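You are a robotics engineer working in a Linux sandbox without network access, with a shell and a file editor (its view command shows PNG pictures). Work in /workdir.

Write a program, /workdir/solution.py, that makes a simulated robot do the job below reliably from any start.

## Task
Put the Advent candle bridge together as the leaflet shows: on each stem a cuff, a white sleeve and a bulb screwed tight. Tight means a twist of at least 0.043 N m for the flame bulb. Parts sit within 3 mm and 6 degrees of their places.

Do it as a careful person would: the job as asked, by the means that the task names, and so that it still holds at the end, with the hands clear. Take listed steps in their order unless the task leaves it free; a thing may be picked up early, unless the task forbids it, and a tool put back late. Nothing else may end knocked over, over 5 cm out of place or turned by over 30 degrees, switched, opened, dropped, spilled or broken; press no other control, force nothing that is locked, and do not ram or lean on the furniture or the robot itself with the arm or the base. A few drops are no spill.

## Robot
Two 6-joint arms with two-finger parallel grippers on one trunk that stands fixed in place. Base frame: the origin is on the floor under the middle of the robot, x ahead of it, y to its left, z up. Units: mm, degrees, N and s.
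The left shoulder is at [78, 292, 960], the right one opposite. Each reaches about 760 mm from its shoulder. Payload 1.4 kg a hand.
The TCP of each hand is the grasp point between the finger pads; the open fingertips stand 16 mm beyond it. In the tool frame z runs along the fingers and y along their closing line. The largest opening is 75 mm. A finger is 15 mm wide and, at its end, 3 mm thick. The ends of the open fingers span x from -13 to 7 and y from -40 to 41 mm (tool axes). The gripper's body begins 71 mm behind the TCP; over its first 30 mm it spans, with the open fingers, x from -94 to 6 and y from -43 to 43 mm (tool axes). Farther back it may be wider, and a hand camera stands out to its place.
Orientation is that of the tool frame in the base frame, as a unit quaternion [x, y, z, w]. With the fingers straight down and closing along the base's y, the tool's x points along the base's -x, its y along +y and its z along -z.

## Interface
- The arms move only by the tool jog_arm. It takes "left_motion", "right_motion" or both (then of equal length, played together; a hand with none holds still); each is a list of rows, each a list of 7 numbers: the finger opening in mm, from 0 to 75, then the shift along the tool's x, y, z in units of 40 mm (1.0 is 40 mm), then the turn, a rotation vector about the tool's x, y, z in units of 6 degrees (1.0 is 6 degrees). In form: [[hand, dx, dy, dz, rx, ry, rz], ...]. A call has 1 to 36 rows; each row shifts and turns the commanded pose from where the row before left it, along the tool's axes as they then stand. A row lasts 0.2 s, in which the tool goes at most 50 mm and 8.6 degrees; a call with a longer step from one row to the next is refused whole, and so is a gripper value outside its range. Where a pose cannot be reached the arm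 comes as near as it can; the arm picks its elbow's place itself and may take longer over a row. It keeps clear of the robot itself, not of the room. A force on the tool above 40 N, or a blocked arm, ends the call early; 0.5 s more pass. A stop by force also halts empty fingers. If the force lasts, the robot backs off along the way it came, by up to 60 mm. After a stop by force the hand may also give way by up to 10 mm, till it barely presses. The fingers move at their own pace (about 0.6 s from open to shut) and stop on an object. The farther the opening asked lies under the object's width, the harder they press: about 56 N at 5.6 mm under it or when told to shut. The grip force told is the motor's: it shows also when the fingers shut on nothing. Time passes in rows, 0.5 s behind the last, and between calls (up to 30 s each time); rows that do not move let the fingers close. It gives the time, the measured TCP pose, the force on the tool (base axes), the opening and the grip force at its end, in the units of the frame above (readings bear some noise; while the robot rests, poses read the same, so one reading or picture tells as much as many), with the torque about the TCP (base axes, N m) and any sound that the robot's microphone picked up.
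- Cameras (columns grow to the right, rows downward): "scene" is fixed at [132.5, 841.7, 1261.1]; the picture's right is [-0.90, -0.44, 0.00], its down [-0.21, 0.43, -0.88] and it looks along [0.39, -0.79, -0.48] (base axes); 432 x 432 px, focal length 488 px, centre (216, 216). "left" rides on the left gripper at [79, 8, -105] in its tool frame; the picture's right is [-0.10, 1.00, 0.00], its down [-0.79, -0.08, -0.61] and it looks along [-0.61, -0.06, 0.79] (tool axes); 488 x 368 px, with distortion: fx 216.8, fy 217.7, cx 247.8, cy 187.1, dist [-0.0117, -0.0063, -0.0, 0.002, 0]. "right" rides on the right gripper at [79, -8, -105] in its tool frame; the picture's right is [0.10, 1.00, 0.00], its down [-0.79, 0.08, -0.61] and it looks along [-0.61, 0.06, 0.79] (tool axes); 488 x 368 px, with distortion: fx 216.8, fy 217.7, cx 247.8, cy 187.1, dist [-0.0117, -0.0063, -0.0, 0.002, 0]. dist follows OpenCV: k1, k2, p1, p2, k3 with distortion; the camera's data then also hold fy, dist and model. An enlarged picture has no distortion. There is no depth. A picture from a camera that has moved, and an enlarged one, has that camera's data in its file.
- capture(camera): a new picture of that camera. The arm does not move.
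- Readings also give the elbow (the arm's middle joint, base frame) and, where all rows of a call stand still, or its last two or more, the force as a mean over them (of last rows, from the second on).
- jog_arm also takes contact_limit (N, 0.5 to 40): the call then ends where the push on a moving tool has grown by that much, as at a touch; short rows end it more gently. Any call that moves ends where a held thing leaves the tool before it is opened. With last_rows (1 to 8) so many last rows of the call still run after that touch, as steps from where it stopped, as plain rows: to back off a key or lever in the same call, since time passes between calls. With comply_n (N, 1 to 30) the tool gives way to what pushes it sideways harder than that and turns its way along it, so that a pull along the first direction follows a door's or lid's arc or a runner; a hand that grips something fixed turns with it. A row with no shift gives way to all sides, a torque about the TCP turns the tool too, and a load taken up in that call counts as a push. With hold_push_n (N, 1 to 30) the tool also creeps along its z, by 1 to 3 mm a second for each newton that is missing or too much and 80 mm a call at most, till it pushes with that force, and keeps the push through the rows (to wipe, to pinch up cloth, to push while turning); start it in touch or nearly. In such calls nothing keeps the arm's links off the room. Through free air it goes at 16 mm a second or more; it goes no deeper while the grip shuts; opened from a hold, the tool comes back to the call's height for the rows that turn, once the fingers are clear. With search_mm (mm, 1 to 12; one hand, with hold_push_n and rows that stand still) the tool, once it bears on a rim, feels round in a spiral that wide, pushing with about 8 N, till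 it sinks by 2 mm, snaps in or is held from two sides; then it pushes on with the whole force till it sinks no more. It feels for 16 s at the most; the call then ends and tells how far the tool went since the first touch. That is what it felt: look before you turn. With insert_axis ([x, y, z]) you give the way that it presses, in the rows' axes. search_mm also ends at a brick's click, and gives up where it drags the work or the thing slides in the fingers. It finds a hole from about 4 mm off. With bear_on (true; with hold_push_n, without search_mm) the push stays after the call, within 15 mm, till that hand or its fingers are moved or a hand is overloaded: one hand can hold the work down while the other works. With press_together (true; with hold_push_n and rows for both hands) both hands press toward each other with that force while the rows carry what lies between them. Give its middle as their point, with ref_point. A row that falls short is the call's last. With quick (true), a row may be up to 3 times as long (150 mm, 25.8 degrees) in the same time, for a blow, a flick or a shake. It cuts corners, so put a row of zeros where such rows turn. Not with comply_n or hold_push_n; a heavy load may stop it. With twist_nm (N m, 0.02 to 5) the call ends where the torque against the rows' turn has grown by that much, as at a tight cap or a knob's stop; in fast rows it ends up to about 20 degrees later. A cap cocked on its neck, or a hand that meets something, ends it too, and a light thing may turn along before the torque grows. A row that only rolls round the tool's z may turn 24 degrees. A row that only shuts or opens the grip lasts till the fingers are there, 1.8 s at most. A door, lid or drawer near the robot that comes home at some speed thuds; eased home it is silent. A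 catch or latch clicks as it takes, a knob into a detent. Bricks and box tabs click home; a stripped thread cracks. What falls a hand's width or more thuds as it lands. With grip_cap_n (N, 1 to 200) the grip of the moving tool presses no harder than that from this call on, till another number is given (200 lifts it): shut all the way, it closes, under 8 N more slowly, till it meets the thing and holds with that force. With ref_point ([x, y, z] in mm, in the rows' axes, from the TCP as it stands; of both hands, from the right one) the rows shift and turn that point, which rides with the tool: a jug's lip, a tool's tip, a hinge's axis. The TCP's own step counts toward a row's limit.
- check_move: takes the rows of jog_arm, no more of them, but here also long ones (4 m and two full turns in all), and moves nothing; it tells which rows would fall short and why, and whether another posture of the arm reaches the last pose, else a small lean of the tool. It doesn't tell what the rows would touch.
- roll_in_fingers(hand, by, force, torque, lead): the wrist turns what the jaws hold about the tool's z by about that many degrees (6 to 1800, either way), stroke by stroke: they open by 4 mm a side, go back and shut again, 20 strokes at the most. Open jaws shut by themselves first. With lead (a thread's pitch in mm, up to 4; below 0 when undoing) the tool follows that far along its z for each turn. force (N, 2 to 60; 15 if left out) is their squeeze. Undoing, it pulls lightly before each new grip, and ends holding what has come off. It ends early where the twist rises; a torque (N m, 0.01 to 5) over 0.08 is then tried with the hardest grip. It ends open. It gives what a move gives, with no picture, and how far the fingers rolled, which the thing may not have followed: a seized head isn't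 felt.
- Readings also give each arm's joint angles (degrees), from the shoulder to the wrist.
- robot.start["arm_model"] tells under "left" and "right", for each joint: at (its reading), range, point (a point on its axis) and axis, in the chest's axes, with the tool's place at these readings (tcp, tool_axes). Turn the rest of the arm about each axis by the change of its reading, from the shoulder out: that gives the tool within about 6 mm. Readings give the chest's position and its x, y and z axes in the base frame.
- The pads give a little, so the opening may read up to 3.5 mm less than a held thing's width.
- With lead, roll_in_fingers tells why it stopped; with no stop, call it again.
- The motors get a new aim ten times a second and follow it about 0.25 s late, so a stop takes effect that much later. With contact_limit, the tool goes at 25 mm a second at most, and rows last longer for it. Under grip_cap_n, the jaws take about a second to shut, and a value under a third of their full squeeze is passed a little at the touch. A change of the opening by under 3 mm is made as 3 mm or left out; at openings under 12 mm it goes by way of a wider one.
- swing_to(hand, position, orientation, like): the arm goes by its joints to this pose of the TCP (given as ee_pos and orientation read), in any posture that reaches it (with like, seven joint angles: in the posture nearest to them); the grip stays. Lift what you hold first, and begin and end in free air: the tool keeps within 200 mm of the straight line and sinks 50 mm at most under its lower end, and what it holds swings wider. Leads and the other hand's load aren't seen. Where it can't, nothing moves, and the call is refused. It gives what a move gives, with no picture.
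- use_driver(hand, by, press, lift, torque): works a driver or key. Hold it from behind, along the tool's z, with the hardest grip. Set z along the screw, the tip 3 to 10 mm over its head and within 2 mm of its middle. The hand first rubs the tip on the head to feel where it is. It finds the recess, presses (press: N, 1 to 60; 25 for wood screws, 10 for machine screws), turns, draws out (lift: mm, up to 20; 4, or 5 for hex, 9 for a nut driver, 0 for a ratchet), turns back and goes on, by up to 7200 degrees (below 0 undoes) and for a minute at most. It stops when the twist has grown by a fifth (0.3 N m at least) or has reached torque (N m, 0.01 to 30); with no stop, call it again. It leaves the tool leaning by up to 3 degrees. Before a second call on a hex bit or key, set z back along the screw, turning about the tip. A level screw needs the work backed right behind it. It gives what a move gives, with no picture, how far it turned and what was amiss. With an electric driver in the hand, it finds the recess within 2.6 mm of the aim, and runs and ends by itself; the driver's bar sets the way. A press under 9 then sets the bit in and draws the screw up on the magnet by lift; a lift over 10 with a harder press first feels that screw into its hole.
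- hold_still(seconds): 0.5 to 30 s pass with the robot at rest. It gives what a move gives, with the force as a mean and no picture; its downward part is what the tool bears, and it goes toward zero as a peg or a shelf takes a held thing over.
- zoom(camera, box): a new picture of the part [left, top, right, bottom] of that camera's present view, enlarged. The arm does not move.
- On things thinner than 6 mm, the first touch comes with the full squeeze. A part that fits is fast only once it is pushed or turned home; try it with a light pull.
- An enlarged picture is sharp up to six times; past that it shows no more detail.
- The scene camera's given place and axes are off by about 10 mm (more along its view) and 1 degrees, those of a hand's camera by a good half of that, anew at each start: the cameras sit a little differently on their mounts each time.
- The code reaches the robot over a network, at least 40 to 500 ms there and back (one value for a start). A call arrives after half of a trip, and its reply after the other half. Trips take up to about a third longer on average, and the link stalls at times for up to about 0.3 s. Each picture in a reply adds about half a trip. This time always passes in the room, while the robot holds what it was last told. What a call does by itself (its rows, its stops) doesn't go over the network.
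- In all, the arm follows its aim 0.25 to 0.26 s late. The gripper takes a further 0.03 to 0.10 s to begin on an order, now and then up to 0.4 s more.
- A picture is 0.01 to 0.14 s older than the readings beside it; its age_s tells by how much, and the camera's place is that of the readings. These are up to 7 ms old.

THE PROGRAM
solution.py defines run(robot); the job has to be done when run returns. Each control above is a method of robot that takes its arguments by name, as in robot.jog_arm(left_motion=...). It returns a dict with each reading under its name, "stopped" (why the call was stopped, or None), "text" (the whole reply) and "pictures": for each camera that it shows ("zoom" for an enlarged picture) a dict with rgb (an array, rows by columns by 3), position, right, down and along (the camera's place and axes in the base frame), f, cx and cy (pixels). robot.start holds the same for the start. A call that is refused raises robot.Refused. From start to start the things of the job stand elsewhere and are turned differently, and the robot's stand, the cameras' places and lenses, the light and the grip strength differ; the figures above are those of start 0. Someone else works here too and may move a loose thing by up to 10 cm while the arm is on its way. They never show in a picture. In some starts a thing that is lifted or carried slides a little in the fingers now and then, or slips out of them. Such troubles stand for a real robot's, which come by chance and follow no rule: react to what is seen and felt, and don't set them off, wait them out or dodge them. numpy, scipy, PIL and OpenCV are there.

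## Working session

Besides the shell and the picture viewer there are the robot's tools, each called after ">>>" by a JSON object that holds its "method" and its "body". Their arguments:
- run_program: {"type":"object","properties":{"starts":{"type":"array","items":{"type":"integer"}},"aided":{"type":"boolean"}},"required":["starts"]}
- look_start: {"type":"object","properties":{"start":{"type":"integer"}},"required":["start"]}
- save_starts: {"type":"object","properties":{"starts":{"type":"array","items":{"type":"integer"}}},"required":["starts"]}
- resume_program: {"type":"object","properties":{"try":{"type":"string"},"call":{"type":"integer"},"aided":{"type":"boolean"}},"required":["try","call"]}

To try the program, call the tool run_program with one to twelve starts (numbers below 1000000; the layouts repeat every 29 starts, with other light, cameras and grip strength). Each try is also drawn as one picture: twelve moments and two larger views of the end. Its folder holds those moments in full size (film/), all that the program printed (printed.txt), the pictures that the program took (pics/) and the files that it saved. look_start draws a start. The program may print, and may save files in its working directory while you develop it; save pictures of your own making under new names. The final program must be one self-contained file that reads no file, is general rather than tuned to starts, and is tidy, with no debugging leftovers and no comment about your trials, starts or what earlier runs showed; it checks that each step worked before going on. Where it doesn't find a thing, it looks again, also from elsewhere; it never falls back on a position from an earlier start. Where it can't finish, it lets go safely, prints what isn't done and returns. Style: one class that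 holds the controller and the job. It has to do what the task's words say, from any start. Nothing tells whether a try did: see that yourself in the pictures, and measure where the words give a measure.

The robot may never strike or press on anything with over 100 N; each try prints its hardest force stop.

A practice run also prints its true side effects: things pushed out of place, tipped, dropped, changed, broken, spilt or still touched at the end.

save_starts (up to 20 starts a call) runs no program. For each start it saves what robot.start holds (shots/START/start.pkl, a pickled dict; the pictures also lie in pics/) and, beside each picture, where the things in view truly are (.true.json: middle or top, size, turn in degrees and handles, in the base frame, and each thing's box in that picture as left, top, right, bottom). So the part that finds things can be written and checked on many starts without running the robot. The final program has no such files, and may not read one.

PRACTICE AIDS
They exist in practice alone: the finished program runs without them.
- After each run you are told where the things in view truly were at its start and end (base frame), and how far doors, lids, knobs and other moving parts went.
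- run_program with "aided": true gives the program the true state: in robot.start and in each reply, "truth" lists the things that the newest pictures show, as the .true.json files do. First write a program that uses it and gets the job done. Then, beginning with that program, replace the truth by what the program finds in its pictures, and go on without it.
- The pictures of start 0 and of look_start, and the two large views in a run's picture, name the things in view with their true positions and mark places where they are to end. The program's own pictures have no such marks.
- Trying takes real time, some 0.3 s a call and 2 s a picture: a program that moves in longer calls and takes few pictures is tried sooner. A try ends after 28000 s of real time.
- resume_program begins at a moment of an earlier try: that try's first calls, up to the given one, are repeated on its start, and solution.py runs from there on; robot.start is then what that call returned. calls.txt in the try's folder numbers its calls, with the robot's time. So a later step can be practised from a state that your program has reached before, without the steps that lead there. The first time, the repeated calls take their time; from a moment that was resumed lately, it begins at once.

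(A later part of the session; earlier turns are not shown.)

```bash
cd /workdir && cat src/d_room.py src/e_class.py src/f_model.py src/g_see.py
```

```text
# ------------------------------------------------------------------ keeping clear

def block(pose, half):
    """An obstacle: a box with these half sizes, or a cylinder (radius, half length)."""
    return Record(into=inverse(pose), half=np.array(half, float), centre=place(pose), radius=norm(np.array(half)))


def blocks_of(body, pose):
    """The pieces of a body as obstacles."""
    return [block(pose @ shift(solid.centre), np.ptp(solid.corners, axis=0)[(len(solid.corners) > 8):] / 2)
            for solid in body.solids if solid.colour != 'hole']


def stand(front, width):
    """The leaflet, which leans back from its lower edge."""
    return block(front @ turn(Y, 22) @ shift([100, 0, 160]), (100, width / 2, 160))


ROBOT_BEAM = block(shift([40, 0, 838]), (135, 430, 62))


def distance(obstacles, points):
    """How far the points are from the nearest obstacle; below 0 inside one."""
    flat = np.reshape(points, (-1, 3))
    least = np.full(len(flat), 99.0)
    for obstacle in obstacles:
        near = np.flatnonzero((abs(flat - obstacle.centre) < obstacle.radius + 99).all(1))
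        local = abs(carry(obstacle.into, flat[near]))
        if len(obstacle.half) == 2:
            local = np.column_stack([norm(local[:, :2]), local[:, 2]])
        beyond = local - obstacle.half
        least[near] = np.minimum(least[near], norm(np.maximum(beyond, 0)) + np.minimum(beyond.max(1), 0))
    return least.reshape(np.shape(points)[:-1])


def finger_balls():
    """Balls (x, y, z, radius) that fill a finger, y counting outward from its pad."""
    heights, *measures = np.array(FINGER)[::-1].T
    balls = []
    for z in (12.8, 8, 2, -5, -13, -22, -33, -46):
        back, front, thick = (np.interp(z, heights, values) for values in measures)
        count = int((back - front - thick) / max(thick, 5)) + 2
        balls += [(x, thick / 2, z, thick / 2 + (12.8 - z) / 20)
                  for x in np.linspace(front + thick / 2, back - thick / 2, count)]
    return np.array(balls)


FINGER_BALLS = finger_balls()
FINGERTIP = np.array([1, 0, 14.2])
# With some room to spare: the gripper's body, its motor, the camera and its bracket ...
HAND_BALLS = np.array([(x, y, -78, 26) for x in (-77, -44, -11) for y in (-42, -14, 14, 42)]
                      + [(-44, 0, z, 38) for z in (-115, -150, -185)]
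                      + [(88, y, -118, 23) for y in (-9, 9)] + [(x, 0, -125, 18) for x in (5, 30, 55)], float)
# ... and, by link, the forearm and the wrist.
ARM_BALLS = ((2, np.array([(x, 0, 60, 50) for x in (90, 145, 195, 245)], float)),
             (3, np.array([(x, 0, -74, 42) for x in (-50, 50)], float)))


def part_balls(kind):
    """Balls that fill a part."""
    if kind in CUFFS:
        return np.c_[post(13, 0, 0)[:28:3], np.full(10, 8)]
    size = KINDS[kind]
    return np.array([(0, 0, z, size.radius) for z in np.linspace(5 - size.half, size.half - 5, 6)])


def grasps(kind, pose):
    """The ways to take a part: tool poses, the part's pose in each, openings and costs."""
    size, axis = KINDS[kind], axis_of(pose)
    if kind in CUFFS or abs(axis[2]) > 0.7:
        azimuth, lean, depth, more = combos(range(-180, 180, 10), range(-20, 51, 10),
                                            (7, 5.5, 4) if kind in CUFFS else (12,), (13, 8))
        tool = tool_at(np.zeros(3), azimuth, lean)
        across = tool[:, :3, 1]
        tool = turn(unit(np.cross(axis, across)), np.degrees(np.arcsin(across @ axis))) @ tool
        offset, skew = np.full(len(lean), 0.0 if kind in CUFFS else 20.0 * np.sign(axis[2])), 0 * lean
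        cost = abs(lean - 15) / 60 + abs(across @ axis) * 3
    else:
        way, skew, lean, depth, offset, more = combos(
            (0, 180), (0, -20, 20, -40, 40, -55, 55), range(-40, 51, 5), (7, 5.5, 4),
            (-5, -10) if kind == 'bulb' else (-18, 0, 18), (11, 7))
        tool = tool_at(np.zeros(3), heading(axis) + way + skew, lean)
        cost = abs(skew) / 10 + (offset == -10) * 0.5
    across = np.radians(abs(skew))
    opening = np.minimum(2 * size.radius / np.cos(across) + 14 * np.tan(across) + more, 75)
    spot = FINGERTIP + np.column_stack([np.clip(lean / 12, -2, 3) - 0.39 * depth, 0 * depth, -depth])
    held_at = place(pose) + offset[:, None] * axis
    # A part that lies askew turns into line as the fingers shut.
    grips = shift(spot) @ inverse(turn(Z, -skew) @ tool) @ shift(-held_at) @ pose
    cost += np.maximum(7 - depth, 0) ** 2 / 4 + (more < 10) * 1.2
    return Record(poses=shift(held_at) @ tool @ shift(-spot), grips=grips, openings=opening, costs=cost,
                  askew=abs(skew) > 30)


def from_top(grip):
    """Whether the camera looks at the upper end of a part that is held in this way."""
    return axis_of(grip)[0] > 0


def detour(now, poses):
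    """What it costs to get from the tool's pose now, if given, to above each of the poses."""
    if now is None:
        return 0
    way = twist(inverse(now) @ lifted(poses, LIFT))
    return norm(way[:, 3:]) / 20 + norm(way[:, :3]) / 30


def fingertips(azimuth, lean, roll):
    """Tool poses in which the lowest point of the shut fingers is at the origin."""
    tools = tool_at(np.zeros(3), azimuth, lean) @ turn(Z, roll) @ shift(-FINGERTIP)
    balls = np.vstack([FINGER_BALLS, FINGER_BALLS * [1, -1, 1, 1]])
    return lifted(tools, (balls[:, 3] - carry(tools, balls[:, :3])[..., 2]).max(-1))


# ------------------------------------------------------------------ the job

LIFT = 65       # above a loose part, to look at it and to leave with it
HOVER = 10      # between a held part and its stem while the camera compares them
RETREAT = 50    # above a stem, to come to it and to leave it
STAGING = 9     # what a plan is charged for setting a part down to take it anew
SHOVE = 24      # how far a part is pushed when the fingers can't get round it
# The camera is least sure of distance, so further tries at a stem aim farther and nearer.
PROBES = (-0.7, -3, 1.8, -0.7, -5, 4)
# How a part may have moved in the fingers: along its axis, tilted between the pads, tilted sideways.
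SLIPS = [*product((0, -6, 6), (0, -12, 12, -30, 30), (0,)), *product((0, 8), (0,), (-12, 12)),
         (-12, 0, 0), (12, 0, 0)]
PAD = np.array([-1.5, 0, 6])    # the spot of the pads that holds a part
SCREW_SQUEEZE = 24              # the pads then slip on a bulb at about three times TIGHT
TIGHT = 0.043
# Where the left tool looks over the table from (x, y, z, azimuth, lean); the right one mirrors it.
SURVEY = ((330, 130, 960, -15, 8), (400, 240, 960, -80, -15), (380, 40, 955, -105, 5), (370, 130, 960, 50, 10),
          (500, 290, 950, -10, 22), (430, 350, 955, 95, -10), (430, 480, 955, -85, -20), (330, 450, 960, 15, 0))


class CandleBridge:
    """Controls both arms and does the job. A step that goes wrong raises RuntimeError."""

    def __init__(self, robot):
        self.robot = robot
        self.reply = robot.start
        self.arms = [Record(name=name, side=side, slots=slice(30 * k, 30 * k + 30),
                            mount=shift([60, 300 * side, 960]), stray=np.eye(4), parked=False,
                            held=None, load=0.0, opening=75)
                     for k, (name, side) in enumerate((('left', 1), ('right', -1)))]
        self.marks = [Record(shape=None, slots=slice(60 + 3 * k, 63 + 3 * k)) for k in range(3)]
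        self.base, *self.boards = self.marks
        self.mean = np.zeros(69)
        self.information = np.diag(np.r_[ARM_DOUBT, ARM_DOUBT, np.ones(9)] ** -2.0)
        self.base_lost = True
        self.task = None
        self.misses = 0
        self.searches = 0
        self.parts = []
        self.mounted = []
        self.rim = np.array([[-1.0, 0, 200]])
        self.leaflet = stand(on_table([600, 0, 0]), 1400)
    # -------------------------------------------------------------- where things are

    def readings(self, arm):
        """The arm's joint angles, made finer with the reading of the tool's pose."""
        a = self.reply[arm.name + '_joint angles']
        q = np.array([-arm.side * a[0], a[1], a[3], a[4], arm.side * (a[5] - 90), arm.side * a[6]])
        read = shift(self.reply[arm.name + '_ee_pos'])
        read[:3, :3] = Rotation.from_quat(self.reply[arm.name + '_orientation']).as_matrix()
        own = arm.mount @ links(q)[6]
        miss = np.r_[place(read) - place(own), twist(read @ inverse(own))[3:], np.zeros(6)]
        noise = np.repeat([0.05, 0.035, 0.03], [3, 3, 6])
        slopes = np.vstack([jacobian(q), np.eye(6)])
        return q + np.linalg.lstsq(slopes / noise[:, None], miss / noise, rcond=None)[0]

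    def joints(self, arm):
        """The readings, less the play that the last move has left."""
        q = self.readings(arm)
        return q - PLAY * np.tanh((arm.aim - q + SAG[0] + SAG[1] * torques(q)) / 0.1)

    def arm_poses(self, arm, q, state=None):
        """Where the links and the tool truly are at these joint readings."""
        errors = (self.mean if state is None else state)[..., arm.slots]
        mount = arm.mount @ nudge(errors[..., 18:24])
        return [mount @ pose for pose in links(q + joint_errors(torques(q), errors))]

    def tool(self, arm):
        return self.arm_poses(arm, self.joints(arm))[6] @ arm.stray

    def solve(self, arm, pose):
        """The joint readings at which the tool truly has this pose."""
        errors = self.mean[arm.slots]
        q = joints_for(inverse(arm.mount @ nudge(errors[18:24])) @ pose)
        return q - joint_errors(torques(np.nan_to_num(q)), errors)

    def lens(self, view, state):
        """The camera's true pose on the tool."""
        at = place(view.lens)
        return shift(at) @ nudge(state[..., view.arm.slots][..., 24:]) @ shift(-at) @ view.lens

    def pose_of(self, mark):
        return on_table(self.mean[mark.slots])

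    def on_stem(self, stem, height):
        return self.pose_of(self.base) @ lifted(shift(STEM_TOPS[stem]), height)

    def seated(self, kind, stem):
        return next((part for part in self.mounted if (part.kind, part.stem) == (kind, stem)), None)

    def loosen(self, mark, doubt, spot=None):
        """Admits that the base or a board may have moved that far, or to about that spot."""
        covariance = np.linalg.inv(self.information)
        covariance[mark.slots, mark.slots] += np.diag([doubt, doubt, doubt / 2.5]) ** 2
        self.information = np.linalg.inv(covariance)
        if spot is not None:
            self.mean[mark.slots] = spot

    # -------------------------------------------------------------- seeing

    def view_from(self, arm, picture):
        """A picture without distortion, with its colours and the pose it was taken from."""
        rgb = picture['rgb'].astype(np.float32)
        centre = np.array([picture['cx'], picture['cy']]) - 0.5
        if 'dist' in picture:
            true, ideal = (np.array([[picture['f'], 0, centre[0]], [0, fy, centre[1]], [0, 0, 1]])
                           for fy in (picture['fy'], picture['f']))
            maps = cv2.initUndistortRectifyMap(true, np.array(picture['dist']), None, ideal,
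                                               rgb.shape[1::-1], cv2.CV_32F)
            rgb = cv2.remap(rgb, *maps, cv2.INTER_CUBIC, borderMode=cv2.BORDER_REPLICATE).clip(0, 255)
        read = shift(picture['position'])
        read[:3, :3] = Rotation.from_matrix(np.array([picture[k] for k in ('right', 'down', 'along')]).T).as_matrix()
        view = Record(arm=arm, q=self.joints(arm), rgb=rgb, f=picture['f'], centre=centre, colours=colour_maps(rgb),
                      lens=inverse(arm.mount @ links(self.readings(arm))[6]) @ read,
                      told=(0, 0), located=False, misfits=[],
                      hand=[(body, shift(side * self.reply[arm.name + '_opening'] / 2 * Y))
                            for body, side in zip(FINGERS, (-1, 1))] + [(GRIPPER, np.eye(4))])
        if arm.held:
            view.hand.append((KINDS[arm.held.kind].shape, arm.held.grip))
        self.settle_view(view, twist(arm.stray))
        return view

    def settle_view(self, view, stray):
        """Notes the poses of the tool and the camera, and which pixels the hand leaves free."""
        lens = self.lens(view, self.mean)
        view.tool = self.arm_poses(view.arm, view.q)[6] @ nudge(stray)
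        view.camera = view.tool @ lens
        hand = [(body, inverse(lens) @ pose) for body, pose in view.hand]
        view.free = (~cover(view, hand, round(view.f / 70))).astype(np.float32)

    def locate(self, view, marks=None, fingers=False):
        """Matches the base and the boards in a view, and learns from it if they fit.

        Tells whether they do, and notes those that don't. What the view told before is taken back."""
        marks = [mark for mark in self.marks if mark.shape] if marks is None else marks
        bodies = [(mark, mark.shape, np.eye(4)) for mark in marks] + [
            (self.base, KINDS[part.kind].shape, lifted(shift(STEM_TOPS[part.stem]), part.height))
            for part in self.mounted if marks]
        wanted = range(2) if fingers else range(len(bodies))

        def scenes(x):
            from_tool = inverse(self.lens(view, x))
            from_world = from_tool @ inverse(self.arm_poses(view.arm, view.q, x)[6] @ nudge(x[:, -6:]))
            return [(view, [(body, from_world @ on_table(x[:, mark.slots]) @ pose) for mark, body, pose in bodies]
                     + [(body, from_tool @ pose) for body, pose in view.hand], wanted)]

        rest = self.information - view.told[0]
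        mean = np.linalg.solve(rest, self.information @ self.mean - view.told[1])
        fits = []
        for scale in (1, 5):    # in a posture that is new, the hand may be far off
            prior = block_diag(rest, np.diag((scale * POSE_DOUBT) ** -2.0))
            x, gained, edges = fit(scenes, np.r_[self.mean, np.zeros(6)], np.r_[mean, np.zeros(6)], prior)
            fits.append((share_found(edges) - scale / 70, x, prior, gained, edges))
            if share_found(edges) > 0.78:
                break
        _, x, prior, gained, view.edges = max(fits, key=first)
        groups = [(mark, [edge for edge, body in zip(view.edges, bodies) if body[0] is mark]) for mark in marks]
        view.misfits = [mark for mark, edges in groups
                        if sum(edge.amount for edge in edges) > 60 and share_found(edges) < 0.45]
        view.located = share_found(view.edges) > 0.55 and not view.misfits
        if view.located:
            self.mean, self.information = x[:-6], np.linalg.inv(np.linalg.inv(prior + gained)[:-6, :-6])
            view.told = (self.information - rest, self.information @ self.mean - rest @ mean)
        for part in self.mounted:
            part.pose = self.on_stem(part.stem, part.height)
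        self.settle_view(view, x[-6:] * view.located)
        return view.located

    def find_base(self, view):
        """Looks for the base in one view, however wrong the camera's pose may still be."""
        score, point, angle = match([view], ground((200, 700, -560, 560)), BASE_TEMPLATE, 1)[0]
        if score < 0.5:
            return False
        saved, before = (self.mean.copy(), self.information, self.base.shape), self.mean[self.base.slots][2]
        self.base.shape = BASE
        self.loosen(self.base, 40, [*point[:2], before + wrap(angle - before, 180)])
        if self.locate(view, [self.base]):
            self.base_lost = False
        else:
            self.mean, self.information, self.base.shape = saved
        return view.located

    def find_boards(self, views):
        """Looks for the boards that are not known yet, at first as bare slabs."""
        for score, point, angle in match(views, ground(WORKTOP), BOARD_TEMPLATE, 2):
            unknown = [mark for mark in self.boards if not mark.shape]
            if score > 0.35 and unknown and all(norm(place(self.pose_of(mark)) - point) > 200
                                                for mark in besides(self.boards, *unknown)):
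                edges, spot = self.fit_spot(views, SLAB, np.r_[point[:2], angle], 6)
                if share_found(edges) > 0.45:
                    unknown[0].shape = SLAB
                    self.loosen(unknown[0], 5, spot)

    def tell_boards(self, views):
        """Decides which holders and pegs each bare slab has."""
        for mark in self.boards:
            if mark.shape is SLAB:
                mark.shape = max(BOARDS, key=lambda body: share_found(
                    self.fit_spot(views, body, self.mean[mark.slots], 0.3)[0]))

    def fit_spot(self, views, body, spot, doubt):
        """Fits a thing that stands on the table to located views: its edges and its spot."""
        def scenes(x):
            return [(view, [(body, inverse(view.camera) @ on_table(x))] + self.in_the_way(view), [0]) for view in views]

        spot, _, edges = fit(scenes, spot, spot, np.diag([1, 1, 6.0]) / doubt ** 2)
        return edges, spot

    def in_the_way(self, view, base=BASE, but=None):
        """The hand, the base and the parts on it, in the camera's frame."""
        bodies = [(body, view.tool @ pose) for body, pose in view.hand if body is not but]
        bodies += [(base, self.pose_of(self.base))]
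        bodies += [(KINDS[part.kind].shape, part.pose) for part in besides(self.mounted, but)]
        return [(body, inverse(view.camera) @ pose) for body, pose in bodies]

    def floor(self, points):
        """The height of the table, the board or the base's step under the points."""
        height = np.full(points.shape[:-1], TABLE)
        for mark in [mark for mark in self.marks if mark.shape]:
            local = abs(carry(inverse(self.pose_of(mark)), points)[..., :2])
            for corner in [solid.corners.max(0) for solid in mark.shape.solids if len(solid.corners) == 8]:
                height[(local < corner[:2] - 0.7).all(-1)] = TABLE + corner[2]
        return height

    def rested(self, kind, pose):
        """The pose, lifted or lowered till the part rests on what is under it."""
        points = carry(pose, KINDS[kind].shape.points)
        return shift((self.floor(points) - points[:, 2]).max() * Z) @ pose

    def fit_part(self, views, kind, pose, sway):
        """Fits a loose part that rests near the pose, its axis within about sway degrees."""
        body = KINDS[kind].shape
        near = [(KINDS[part.kind].shape, part.pose) for part in self.parts
                if 15 < norm(place(part.pose) - place(pose)) < 120]
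        hiding = [self.in_the_way(view) + [(other, inverse(view.camera) @ at) for other, at in near] for view in views]

        def scenes(x):
            return [(view, [(body, inverse(view.camera) @ stirred(pose, x))] + others, [0])
                    for view, others in zip(views, hiding)]

        for spread in ([3, 3, 2, sway, sway], [2, 2, 0.6, sway / 2, sway / 2]):
            pose = self.rested(kind, pose)
            x, _, edges = fit(scenes, np.zeros(5), np.zeros(5), np.diag(np.array(spread) ** -2.0), False)
            pose = stirred(pose, x)
        return Record(kind=kind, pose=along(place(pose), axis_of(pose)), edges=edges,
                      merit=merit(scenes(np.zeros((1, 5))), edges))

    def best_fit(self, views, kind, pose, sway):
        """Like fit_part, but a lying part that fits poorly is also tried slid, swung and reversed."""
        best = self.fit_part(views, kind, pose, sway)
        if slope(axis_of(pose)) > 45:
            reverse = turn(Z, 180) @ turn(Y, 2 * slope(axis_of(pose)))
            starts = [pose @ reverse @ shift(slide * Z) for slide in (0, 8)] if kind == 'bulb' else []
            starts += [pose @ shift(slide * Z) @ turn(X, swing) for slide, swing in product((-8, 8), (0, -14, 14))]
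            for start in starts:
                if 0.7 < best.merit < 1.9:
                    best = max(best, self.fit_part(views, kind, start, sway), key=lambda part: part.merit)
        return best

    def facing(self, views, point, count=4):
        """The views that show a point best."""
        def distance(view):
            seen = place(inverse(view.camera) @ shift(point))
            shown = sample(view.free, project(view, seen)[None, None], cv2.BORDER_CONSTANT)[0, 0] > 0.5
            return norm(seen) if shown else np.inf

        return [view for view in sorted(views, key=distance)[:count] if distance(view) < 600]

    def missing(self, kind):
        held = [arm.held for arm in self.arms if arm.held]
        return len(KINDS[kind].stems) - sum(part.kind == kind for part in self.parts + self.mounted + held)

    def find_parts(self, views, area=WORKTOP):
        """Looks for the loose parts that are still missing."""
        points = ground(area)
        points[..., 2] = self.floor(points)
        for kind in [kind for kind in KINDS if self.missing(kind)]:
            for view in views:
                known = [(KINDS[part.kind].shape, inverse(view.camera) @ part.pose) for part in self.parts]
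                view.free = (~cover(view, self.in_the_way(view, STEMS) + known, 1)).astype(np.float32)
            guesses = [(score, self.rested(kind, shift(point) @ turn(Z, angle) @ turn(Y, template.slope)), template.sway)
                       for template in PART_TEMPLATES if template.kind == kind
                       for score, point, angle in match(views, points, template, len(KINDS[kind].stems) + 3)]
            found = [self.best_fit(near, kind, pose, sway) for score, pose, sway in guesses
                     if score > 0.15 and self.vacant(kind, pose) and (near := self.facing(views, place(pose), 3))]
            for part in sorted(found, key=lambda part: -part.merit):
                if part.merit > 1.4 and self.missing(kind) and self.vacant(kind, part.pose):
                    self.parts.append(part)

    def vacant(self, kind, pose):
        """Whether a part in this pose would be on the table, apart from the leaflet and the known parts."""
        if self.inland(place(pose)) < -5 or distance([self.leaflet], place(pose)) < 8:
            return False

        def core(kind, pose):
            steps = np.linspace(-1, 1, 15)[:, None] * max(KINDS[kind].half - KINDS[kind].radius, 0)
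            return place(pose) + steps * axis_of(pose)

        return all(norm(core(kind, pose)[:, None] - core(part.kind, part.pose)).min()
                   > 0.65 * (KINDS[kind].radius + KINDS[part.kind].radius) for part in self.parts + self.mounted)

    def map_table(self, views):
        """Finds the table's rim and the leaflet's stand."""
        points = ground((160, 900, -800, 800))
        top = cv2.morphologyEx((from_above(views, 'table', points) > 0.3).astype(np.uint8), cv2.MORPH_OPEN, np.ones((5, 5)))
        count, labels, stats, _ = cv2.connectedComponentsWithStats(top)
        if count > 1:
            sizes = stats[1:, cv2.CC_STAT_AREA]
            self.rim = ConvexHull(points[np.isin(labels, 1 + np.flatnonzero(sizes > 0.1 * sizes.max()))][:, :2]).equations
        paper = ((from_above(views, 'white', points) > 0) & (points[..., 0] > 560)).astype(np.uint8)
        paper = cv2.morphologyEx(cv2.morphologyEx(paper, cv2.MORPH_OPEN, np.ones((3, 3))), cv2.MORPH_CLOSE, np.ones((9, 9)))
        count, labels, stats, _ = cv2.connectedComponentsWithStats(cv2.morphologyEx(paper, cv2.MORPH_OPEN, np.ones((17, 17))))
        if count > 1:
            paper = labels == 1 + stats[1:, cv2.CC_STAT_AREA].argmax()
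            columns = np.flatnonzero(paper.any(0))
            front = points[paper.argmax(0)[columns], columns]
            frames = turn(Z, np.arange(-40, 41))
            depth = carry(inverse(frames), front)[..., 0]
            depth -= np.percentile(depth, 15, axis=1)[:, None]
            best = (abs(depth) < 6).sum(1).argmax()
            ends = front[abs(depth[best]) < 6][[0, -1]]
            self.leaflet = stand(shift(ends.mean(0)) @ frames[best], max(norm(ends[1] - ends[0]) + 30, 380))

    def inland(self, points):
        """How far the points are inside the table's rim."""
        return -(points[..., :2] @ self.rim[:, :2].T + self.rim[:, 2]).max(-1)
```

```bash
cd /workdir && cat src/h_plan.py src/i_move.py
```

```text
    # -------------------------------------------------------------- planning

    def obstacles(self, but=None):
        """All that an arm must not touch; while the base is lost, all that is lower than it."""
        if self.base_lost:
            return [ROBOT_BEAM, block(shift([550, 0, TABLE]), (320, 800, 200 if self.mounted else 170))]
        found = [ROBOT_BEAM, self.leaflet]
        for mark in besides(self.marks, but):
            found += blocks_of(mark.shape, self.pose_of(mark)) if mark.shape else []
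        return found + [block(part.pose, (KINDS[part.kind].radius, KINDS[part.kind].half))
                        for part in besides(self.parts + self.mounted, but)]

    def clearance(self, arm, q, opening, obstacles, held=None):
        """How near the arm, and what it holds, comes to the table and the obstacles."""
        poses = self.arm_poses(arm, q)
        groups = [(poses[link], balls) for link, balls in ARM_BALLS] + [(poses[6], HAND_BALLS)]
        groups += [(poses[6] @ shift(np.multiply.outer(side * np.asarray(opening) / 2, Y)), FINGER_BALLS * [1, side, 1, 1])
                   for side in (-1, 1)]
        if held:
            groups.append((poses[6] @ held.grip, part_balls(held.kind)))
        centres = np.concatenate([carry(pose, balls[:, :3]) for pose, balls in groups], -2)
        radii = np.concatenate([balls[:, 3] for _, balls in groups])
        return (np.minimum(distance(obstacles, centres), centres[..., 2] - TABLE) - radii).min(-1)

    def route(self, arm, start, goal):
        """A clear path of the joints: straight if it may be, else raised at the shoulder."""
        obstacles, opening = self.obstacles(), self.reply[arm.name + '_opening']
        ends = self.clearance(arm, np.array([start, goal]), opening, obstacles, arm.held) - 1
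        home = self.solve(arm, tool_at([330, 260 * arm.side, 1030], 0, 20))
        best = (-np.inf, None)
        for via, (up, down) in product(([], [home]), sorted(product((0, 8, 16, 28), repeat=2), key=sum)):
            corners = [start, start - up * np.eye(6)[1], *via, goal - down * np.eye(6)[1], goal]
            path = np.vstack([np.linspace(a, b, int(np.ceil(norm((b - a) / [2, 2, 2, 5, 5, 7]))) + 1)[1:]
                              for a, b in zip(corners, corners[1:])] + [goal])
            points = place(links(np.vstack([start, path]))[6])
            wanted = np.minimum(np.minimum(ends[0] + norm(points[1:] - points[0]) / 5,
                                           ends[1] + norm(points[1:] - points[-1]) / 5), 18)
            slack = (self.clearance(arm, path, opening, obstacles, arm.held) - wanted).min()
            best = max(best, (slack, path), key=first)
            if slack >= 0:
                break
        return best[1]

    def rate(self, arm, poses, lifts, opening=None, obstacles=None):
        """What it costs to have the tool in each of the poses, lifted by each of the lifts;
        infinite where the arm can't, or would touch one of the obstacles."""
        q = self.solve(arm, lifted(poses, np.array(lifts, float)[:, None]))
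        room = leeway(q).min(0)
        cost = np.where(room > 3, 12 / np.maximum(room, 1), np.inf)
        for layer, lift in zip(q, lifts):
            fine = np.isfinite(cost)
            if obstacles and fine.any():
                gap = self.clearance(arm, layer[fine], np.broadcast_to(opening, cost.shape)[fine], obstacles)
                cost[fine] += np.where(gap > min(0.8 + lift / 12, 5), 3 / np.maximum(gap, 1) ** 1.5, np.inf)
        return cost

    def rate_descent(self, arm, poses, opening, obstacles):
        """Like rate, for coming down to poses in which the fingertips may be close to the table."""
        cost = self.rate(arm, poses, (0,), opening, obstacles)
        fine = np.isfinite(cost)
        if fine.any():
            opening = np.broadcast_to(opening, cost.shape)[fine]
            cost[fine] = self.rate(arm, poses[fine], (3, 10, 22, 40, LIFT), opening, obstacles)
        return cost

    def best_grasp(self, parts, stem, arms, now=None):
        """The best grasp of one of the parts, with regard to mounting it afterwards. With the
        tool's pose now, grasps near it are preferred."""
        best = Record(cost=np.inf)
        for part, arm in product(parts, arms):
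            ways, onward = grasps(part.kind, part.pose), {}
            cost = ways.costs + detour(now, ways.poses)
            cost += self.rate_descent(arm, ways.poses, ways.openings, self.obstacles(part))
            for k in np.argsort(cost):
                if cost[k] >= best.cost:
                    break
                grip = ways.grips[k]
                key = (*np.round(axis_of(grip)[::2] * 12), *np.round(place(grip) / 5))
                if key not in onward:
                    onward[key] = min(self.mounting(arm, part.kind, grip, stem).cost, STAGING)
                if cost[k] + onward[key] < best.cost:
                    best = Record(cost=cost[k] + onward[key], arm=arm, part=part, pose=ways.poses[k],
                                  opening=ways.openings[k], grip=grip, askew=ways.askew[k], push=None)
        return best

    def best_shove(self, parts, arms, now=None):
        """The best way to push one of the parts with shut fingers to where it can be grasped."""
        best = Record(cost=np.inf)
        azimuth, lean, roll = combos(range(-180, 180, 15), range(-15, 61, 15), (0, 90, -90))
        tools = fingertips(azimuth, lean, roll)
        for part, arm, angle in product(parts, arms, range(0, 360, 45)):
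            size, obstacles, balls = KINDS[part.kind], self.obstacles(part), part_balls(part.kind)
            lying = slope(axis_of(part.pose)) > 45
            way = turn(Z, heading(axis_of(part.pose)) + angle)[:3, 0]
            steps = np.linspace(0, SHOVE, 4)[:, None, None] * way
            gaps = (distance(obstacles, carry(part.pose, balls[:, :3]) + steps + 2 * Z) - balls[:, 3]).min(1)
            moved = shift(SHOVE * way) @ part.pose
            if (lying and angle % 90 or gaps.min() < min(gaps[0], 0) - 1
                    or self.inland(place(moved)) < min(self.inland(place(part.pose)), 60)):
                continue
            endways = lying and angle % 180 == 0
            start = place(part.pose) - ((size.half if endways else size.radius) + 9) * way
            push = (SHOVE + 6) * way
            rise = self.floor(start + post(6, 0, 0)[:, None] + steps[:, 0]).max() + 1.2 - start[2]
            poses = shift(start + rise * Z) @ tools
            cost = self.rate_descent(arm, poses, 0, self.obstacles()) + self.rate_descent(
                arm, shift(push) @ poses, 0, obstacles)
            cost += detour(now, poses) + abs(lean - 15) / 30 + abs(roll) / 60 + 2 * endways + max(rise, 0) / 2
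            if cost.min() < best.cost and rise < 0.75 * size.radius:
                ways = grasps(part.kind, self.rested(part.kind, moved))
                cost += min((ways.costs + self.rate_descent(arm, ways.poses, ways.openings, obstacles)).min(), 15)
                if cost.min() < best.cost:
                    best = Record(cost=cost.min(), arm=arm, part=part, pose=poses[cost.argmin()], opening=0,
                                  push=push, moved=moved)
        return best

    def choose(self, parts, stem, arms, now=None):
        """A grasp of one of the parts, or a shove if grasping is too awkward or has failed twice."""
        grasp = self.best_grasp(parts, stem, arms, now)
        if grasp.cost > STAGING + 9 or self.misses > 1:
            shove = self.best_shove(parts, arms, now)
            if shove.cost < min(grasp.cost + 9 * self.misses, 40):
                return shove
        return grasp

    def over_stem(self, kind, grip, stem, azimuth):
        """The tool poses at which a held part just touches the top of a stem."""
        pose = inverse(grip)
        pose = turn(Z, azimuth + 90 - heading(pose[:3, 1])) @ pose
        return shift(place(self.on_stem(stem, KINDS[kind].half))) @ pose

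    def mounting(self, arm, kind, grip, stem):
        """The best way to set a held part on a stem: its cost, the azimuth, and the grip with
        the right end up."""
        size, azimuth, obstacles = KINDS[kind], np.arange(-180.0, 180, 6), self.obstacles()
        ways = []
        for end in [grip] if kind == 'bulb' else [grip, grip @ turn(Y, 180)]:
            poses = lifted(self.over_stem(kind, end, stem, azimuth), -size.depth)
            cost = np.maximum(self.rate(arm, poses, (0, size.depth + RETREAT), 2 * size.radius + 12, obstacles),
                              self.rate(arm, poses, (0, size.depth), 2 * size.radius, obstacles))
            if kind == 'bulb' and from_top(end):    # its sinking in is then harder to make out
                cost += 1.5 + max(slope(-axis_of(end)) - 62, 0) / 5
            ways.append(Record(cost=cost.min(), azimuth=azimuth[cost.argmin()], grip=end))
        return min(ways, key=lambda way: way.cost)

    def resting_place(self, arm, stem):
        """The tool pose in which to set the held part down, so that it can be taken in a better way."""
        held, obstacles = arm.held, self.obstacles()
        x, y = combos(range(290, 600, 22), range(-620, 621, 22))
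        spots = np.column_stack([x, y, 0 * x])
        spots[:, 2] = self.floor(spots)
        around = spots[:, None] + np.vstack([post(radius, 5, 5)[:28:2] for radius in (14, 28, 42)])
        spots = spots[(distance(obstacles, around).min(1) > 4.5) & (self.inland(spots) > 45)
                      & (np.ptp(self.floor(around), axis=1) == 0)]
        slopes = (95, -95) if held.kind == 'bulb' else (0, 180, 90, -90)
        upright = inverse(held.grip)
        upright = turn(Z, 90 - heading(upright[:3, 1])) @ upright
        tilt = min(slopes[:2] if held.kind in CUFFS else slopes, key=lambda a: axis_of(turn(Y, a) @ upright)[2])
        rest = along(np.zeros(3), axis_of(turn(Y, tilt)))
        rise = shift(-carry(rest, KINDS[held.kind].shape.points)[:, 2].min() * Z)
        frames = (shift(spots)[:, None] @ turn(Z, np.arange(-180, 180, 20)) @ rise).reshape(-1, 4, 4)
        # Where the hand would meet the table, the part is let go a little tilted.
        lean = np.degrees(np.arctan2(*(axis_of(turn(Y, tilt) @ upright)[::2] * [1, -1])))
        excess = lean - np.clip(lean, -45, 45)
        poses = lifted(frames @ turn(Y, tilt + excess) @ upright, abs(excess) / 3)
        cost = self.rate(arm, poses, (0, LIFT))
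        frames, poses, cost = (values[np.isfinite(cost)] for values in (frames, poses, cost))
        ways = grasps(held.kind, rest)
        tips = place(rise @ ways.poses @ shift(FINGERTIP))
        extra = ways.costs + 9 * (tips[:, 2] < 1.2)
        plain = np.flatnonzero(extra < extra.min() + 0.45)
        options = []
        for other, k in product(self.arms, plain[::len(plain) // 40 + 1]):
            onward = min(self.mounting(other, held.kind, ways.grips[k], stem).cost, STAGING + 3 * (other is arm))
            total = cost + onward + self.rate(other, frames @ ways.poses[k], (0, LIFT))
            options += [(total[n], other, k, n) for n in np.argsort(total)[:60:3]]
        best = (np.inf, None)
        for total, other, k, n in sorted(options, key=first)[:300]:
            if total < best[0]:
                total += self.rate(arm, poses[n:n + 1], (4, 20, LIFT), ways.openings[k], obstacles)[0]
                retake = self.rate(other, frames[n:n + 1] @ ways.poses[k], (4, 20, LIFT), ways.openings[k], obstacles)
                best = min(best, (total + min(retake[0], STAGING), poses[n]), key=first)
        return best[1]

    def viewpoints(self, arm, part):
        """Yields two arms and tool poses, well apart, for a look at a part on its stem from the side."""
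        azimuth, lean, far = combos(range(-180, 180, 15), (25, 40) if part.kind == 'bulb' else (5, 20), (60, 100))
        seat = self.on_stem(part.stem, KINDS[part.kind].seat)
        poses = tool_at(place(seat), azimuth, lean) @ shift(far[:, None] * [0.5, 0, -1])
        costs = np.array([self.rate(other, poses, (0, 30), 60, self.obstacles()) + (other is not arm)
                          for other in self.arms])
        costs += far / 100 + 4 * (turn(Z, azimuth)[:, :3, 0] @ seat[:3, 0]) ** 2
        for _ in range(2):
            which, k = np.unravel_index(costs.argmin(), costs.shape)
            if costs[which, k] < np.inf:
                yield self.arms[which], poses[k]
            costs[:, abs(wrap(azimuth - azimuth[k])) < 25] = np.inf

    def stroke(self, arm, bulb):
        """The best sweep in which the arm can turn a bulb: its lean, its ends and its cost."""
        leans, azimuths = np.arange(-10, 61, 5), np.arange(170, -171, -10)
        lean, azimuth = combos(leans, azimuths)
        poses, obstacles = self.at_bulb(bulb, azimuth, lean), self.obstacles(bulb)
        cost = np.maximum(*(self.rate(arm, poses, (0,), opening, obstacles) for opening in (16, 32))).reshape(len(leans), -1)
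        entry = self.rate(arm, poses, (15, 30, RETREAT), 32, obstacles).reshape(len(leans), -1)
        return min((Record(arm=arm, lean=leans[row], start=azimuths[k], end=azimuths[k + steps],
                           cost=cost[row, k:k + steps + 1].max() + entry[row, k] + 30 / steps + abs(leans[row]) / 15)
                    for row, k, steps in product(range(len(leans)), range(len(azimuths)), range(3, 16))
                    if k + steps < len(azimuths)), key=lambda way: way.cost)

    def at_bulb(self, bulb, azimuth, lean):
        """The tool poses that hold a bulb in its socket by its widest part."""
        return tool_at(place(self.on_stem(bulb.stem, 16)), azimuth, lean) @ shift(-PAD)

    def awkwardness(self, spots):
        """How hard the stems would be to work at, with the base at these spots."""
        poses = on_table(spots)
        reach = np.array([carry(poses, STEM_TOPS)[..., :2] - place(arm.mount)[:2] for arm in self.arms])
        nearer, farther = np.sort(norm(reach), 0)
        in_line = abs((unit(reach) * poses[..., None, :2, 0]).sum(-1))
        cost = ((np.maximum(nearer - 440, 0) / 80) ** 2 + (np.maximum(340 - nearer, 0) / 50) ** 2
                + np.maximum(farther - 520, 0) / 300 * [0, 1, 2, 1, 0]
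                + np.where(norm(reach[0]) < norm(reach[1]), *in_line) ** 4 * np.maximum(nearer - 400, 0) / 200)
        return cost.sum(-1) + (np.maximum(375 - carry(poses, STEM_TOPS)[..., 0], 0) ** 2).sum(-1) / 4000

    def base_move(self):
        """How to bring the base to a handier spot, if that is worth it: the arm, the tool's pose
        on the base, and the spot."""
        here, obstacles = self.mean[self.base.slots], self.obstacles(self.base)
        x, y, angle = combos(range(330, 540, 15), range(-240, 241, 20), range(-80, 81, 10))
        spots = np.column_stack([x, here[1] + y, here[2] + angle])
        cost = self.awkwardness(spots) + norm(spots[:, :2] - here[:2]) / 300 + abs(angle) / 150 + 1.5
        worth = cost < self.awkwardness(here)
        spots, cost = spots[worth], cost[worth]
        plate = np.array(list(product(np.linspace(-162, 162, 19), (-40, -20, 0, 20, 40), [4.0])))
        plates = carry(on_table(spots), plate)
        cost += np.where((distance(obstacles, plates).min(1) > 12) & (self.inland(plates).min(1) > 20), 0, np.inf)
        for part in self.parts:
            cost += np.maximum(75 - norm(plates - place(part.pose)).min(1), 0) / 40
        azimuth, lean = combos(range(-180, 180, 10), (20, 30, 40))
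        grips = tool_at(STEM_TOPS[2] - 33 * Z, azimuth, lean)
        starts = [self.rate(arm, on_table(here) @ grips, (0, 30, LIFT), 45, self.obstacles()) for arm in self.arms]
        for k in np.argsort(cost)[:300]:
            path = on_table(np.linspace(here, spots[k], 13))
            if cost[k] < self.awkwardness(here) and distance(obstacles, carry(path[1:], plate + 12 * Z)).min() > 7:
                ways = [start + (40 - lean) / 20 + self.rate(arm, path[6] @ grips, (20,))
                        + self.rate(arm, path[-1] @ grips, (0, LIFT), 45, obstacles) for arm, start in zip(self.arms, starts)]
                if np.min(ways) < 6:
                    which, way = np.unravel_index(np.argmin(ways), np.shape(ways))
                    return self.arms[which], grips[way], spots[k]
        return None

    # -------------------------------------------------------------- moving

    def anchor(self, arm):
        """Gives the arm its aim outright, since that drifts over many rows."""
        pose = arm.mount @ links(arm.aim)[6]
        self.reply = self.robot.swing_to(hand=arm.name, position=place(pose).tolist(),
                                         like=list(self.reply[arm.name + '_joint angles']),
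                                         orientation=Rotation.from_matrix(pose[:3, :3]).as_quat().tolist())

    def send(self, arm, aims, **options):
        """Plays joint aims as rows of the tool."""
        if not np.isfinite(aims).all():
            raise RuntimeError('a pose is out of reach')
        rows = []
        for aim in aims:
            step = twist(inverse(links(arm.aim)[6]) @ links(aim)[6])
            count = int(max(norm(step[:3]) / 42, norm(step[3:]) / 7.6)) + 1
            poses = links(np.linspace(arm.aim, aim, count + 1))[6]
            rows += (twist(inverse(poses[:-1]) @ poses[1:]) / np.repeat([40, 6], 3)).tolist()
            arm.aim = aim
        for k in range(0, len(rows), 36):
            motion = [[float(arm.opening), *row] for row in rows[k:k + 36]]
            self.reply = self.robot.jog_arm(**{arm.name + '_motion': motion}, **options)
            if self.reply['stopped']:
                arm.aim = self.readings(arm)
                raise RuntimeError(self.reply['stopped'])

    def follow(self, arm, path, rest=0):
        """Leads the joints along a path, each aim being ahead by as much as its joint will trail."""
        reached, ways = self.joints(arm), [np.zeros(6)]
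        for q in path:
            moves = abs(q - reached) > 0.07
            ways.append(np.where(moves, np.sign(q - reached), ways[-1]))
            reached = np.where(moves, q, reached)
        load = torques(np.nan_to_num(path), [(6, arm.load, (0, 0, 0))])
        torque = torques(np.nan_to_num(path)) + load
        trail = ways[1:] * (PLAY + FRICTION[0] + FRICTION[1] * abs(torque))
        aims = path + trail - SAG[0] - SAG[1] * torque - load / STIFFNESS
        self.send(arm, [*aims] + [aims[-1]] * rest)

    def trace(self, arm, poses, rest=0):
        self.follow(arm, self.solve(arm, poses @ inverse(arm.stray)), rest)

    def slide(self, arm, pose, step=18):
        """Moves the tool to a pose in a straight line."""
        start = self.tool(arm)
        way = twist(inverse(start) @ pose)
        shares = np.linspace(0, 1, int(max(norm(way[:3]) / step, norm(way[3:]) / 5)) + 2)[1:]
        self.trace(arm, start @ nudge(shares[:, None] * way))

    def settle(self, arm, pose, tolerance=1.4):
        """Slides to a pose, and tries again while the tool has stopped too far from it."""
        for _ in range(4):
            self.slide(arm, pose)
            if norm(place(pose) - place(self.tool(arm))) < tolerance:
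                break

    def travel(self, arm, pose, opening=None):
        """Takes the tool to a pose on a clear way, the other arm being parked."""
        for other in self.arms:
            if other is not arm and not other.parked:
                self.park(other)
        path = self.route(arm, self.joints(arm), self.solve(arm, pose))
        arm.stray, arm.parked = np.eye(4), False
        arm.opening = arm.opening if opening is None else opening
        self.follow(arm, path)
        self.anchor(arm)

    def park(self, arm):
        arm.stray = np.eye(4)
        goal = self.solve(arm, tool_at([230, 520 * arm.side, 1000], 50 * arm.side, 10))
        self.follow(arm, self.route(arm, self.joints(arm), goal))
        arm.parked = True

    def grip(self, arm, opening, force=200):
        arm.opening = opening
        self.send(arm, [arm.aim], grip_cap_n=force)

    def grips(self, arm, radius):
        """Whether the fingers have stopped on something of that radius."""
        return -5 < self.reply[arm.name + '_opening'] - 2 * radius < 2.5

    def bear(self, arm, load):
        """Takes up a load (kg) or hands it back, the tool staying where it is."""
        change = torques(self.joints(arm), [(6, load - arm.load, (0, 0, 0))]) / STIFFNESS
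        arm.load = load
        self.send(arm, np.linspace(arm.aim, arm.aim - change, 5)[1:])

    def circle_down(self, arm, pose, depth):
        """Lowers the tool from a pose in a narrowing spiral, so that a held part finds its way in."""
        k = np.arange(24)
        radius = np.interp(k, [0, 3, 23], [0, 3.5, 0.3])
        spiral = np.column_stack([radius * np.cos(k * np.pi / 3), radius * np.sin(k * np.pi / 3), -depth * k / 23])
        self.trace(arm, shift(spiral) @ pose)

    def rise(self, arm, height):
        """Lifts the tool straight up, by that much if the arm can."""
        poses = lifted(self.tool(arm), np.linspace(height, 0, 7))
        self.slide(arm, poses[np.argmax(leeway(self.solve(arm, poses)) > 0.5)])
```

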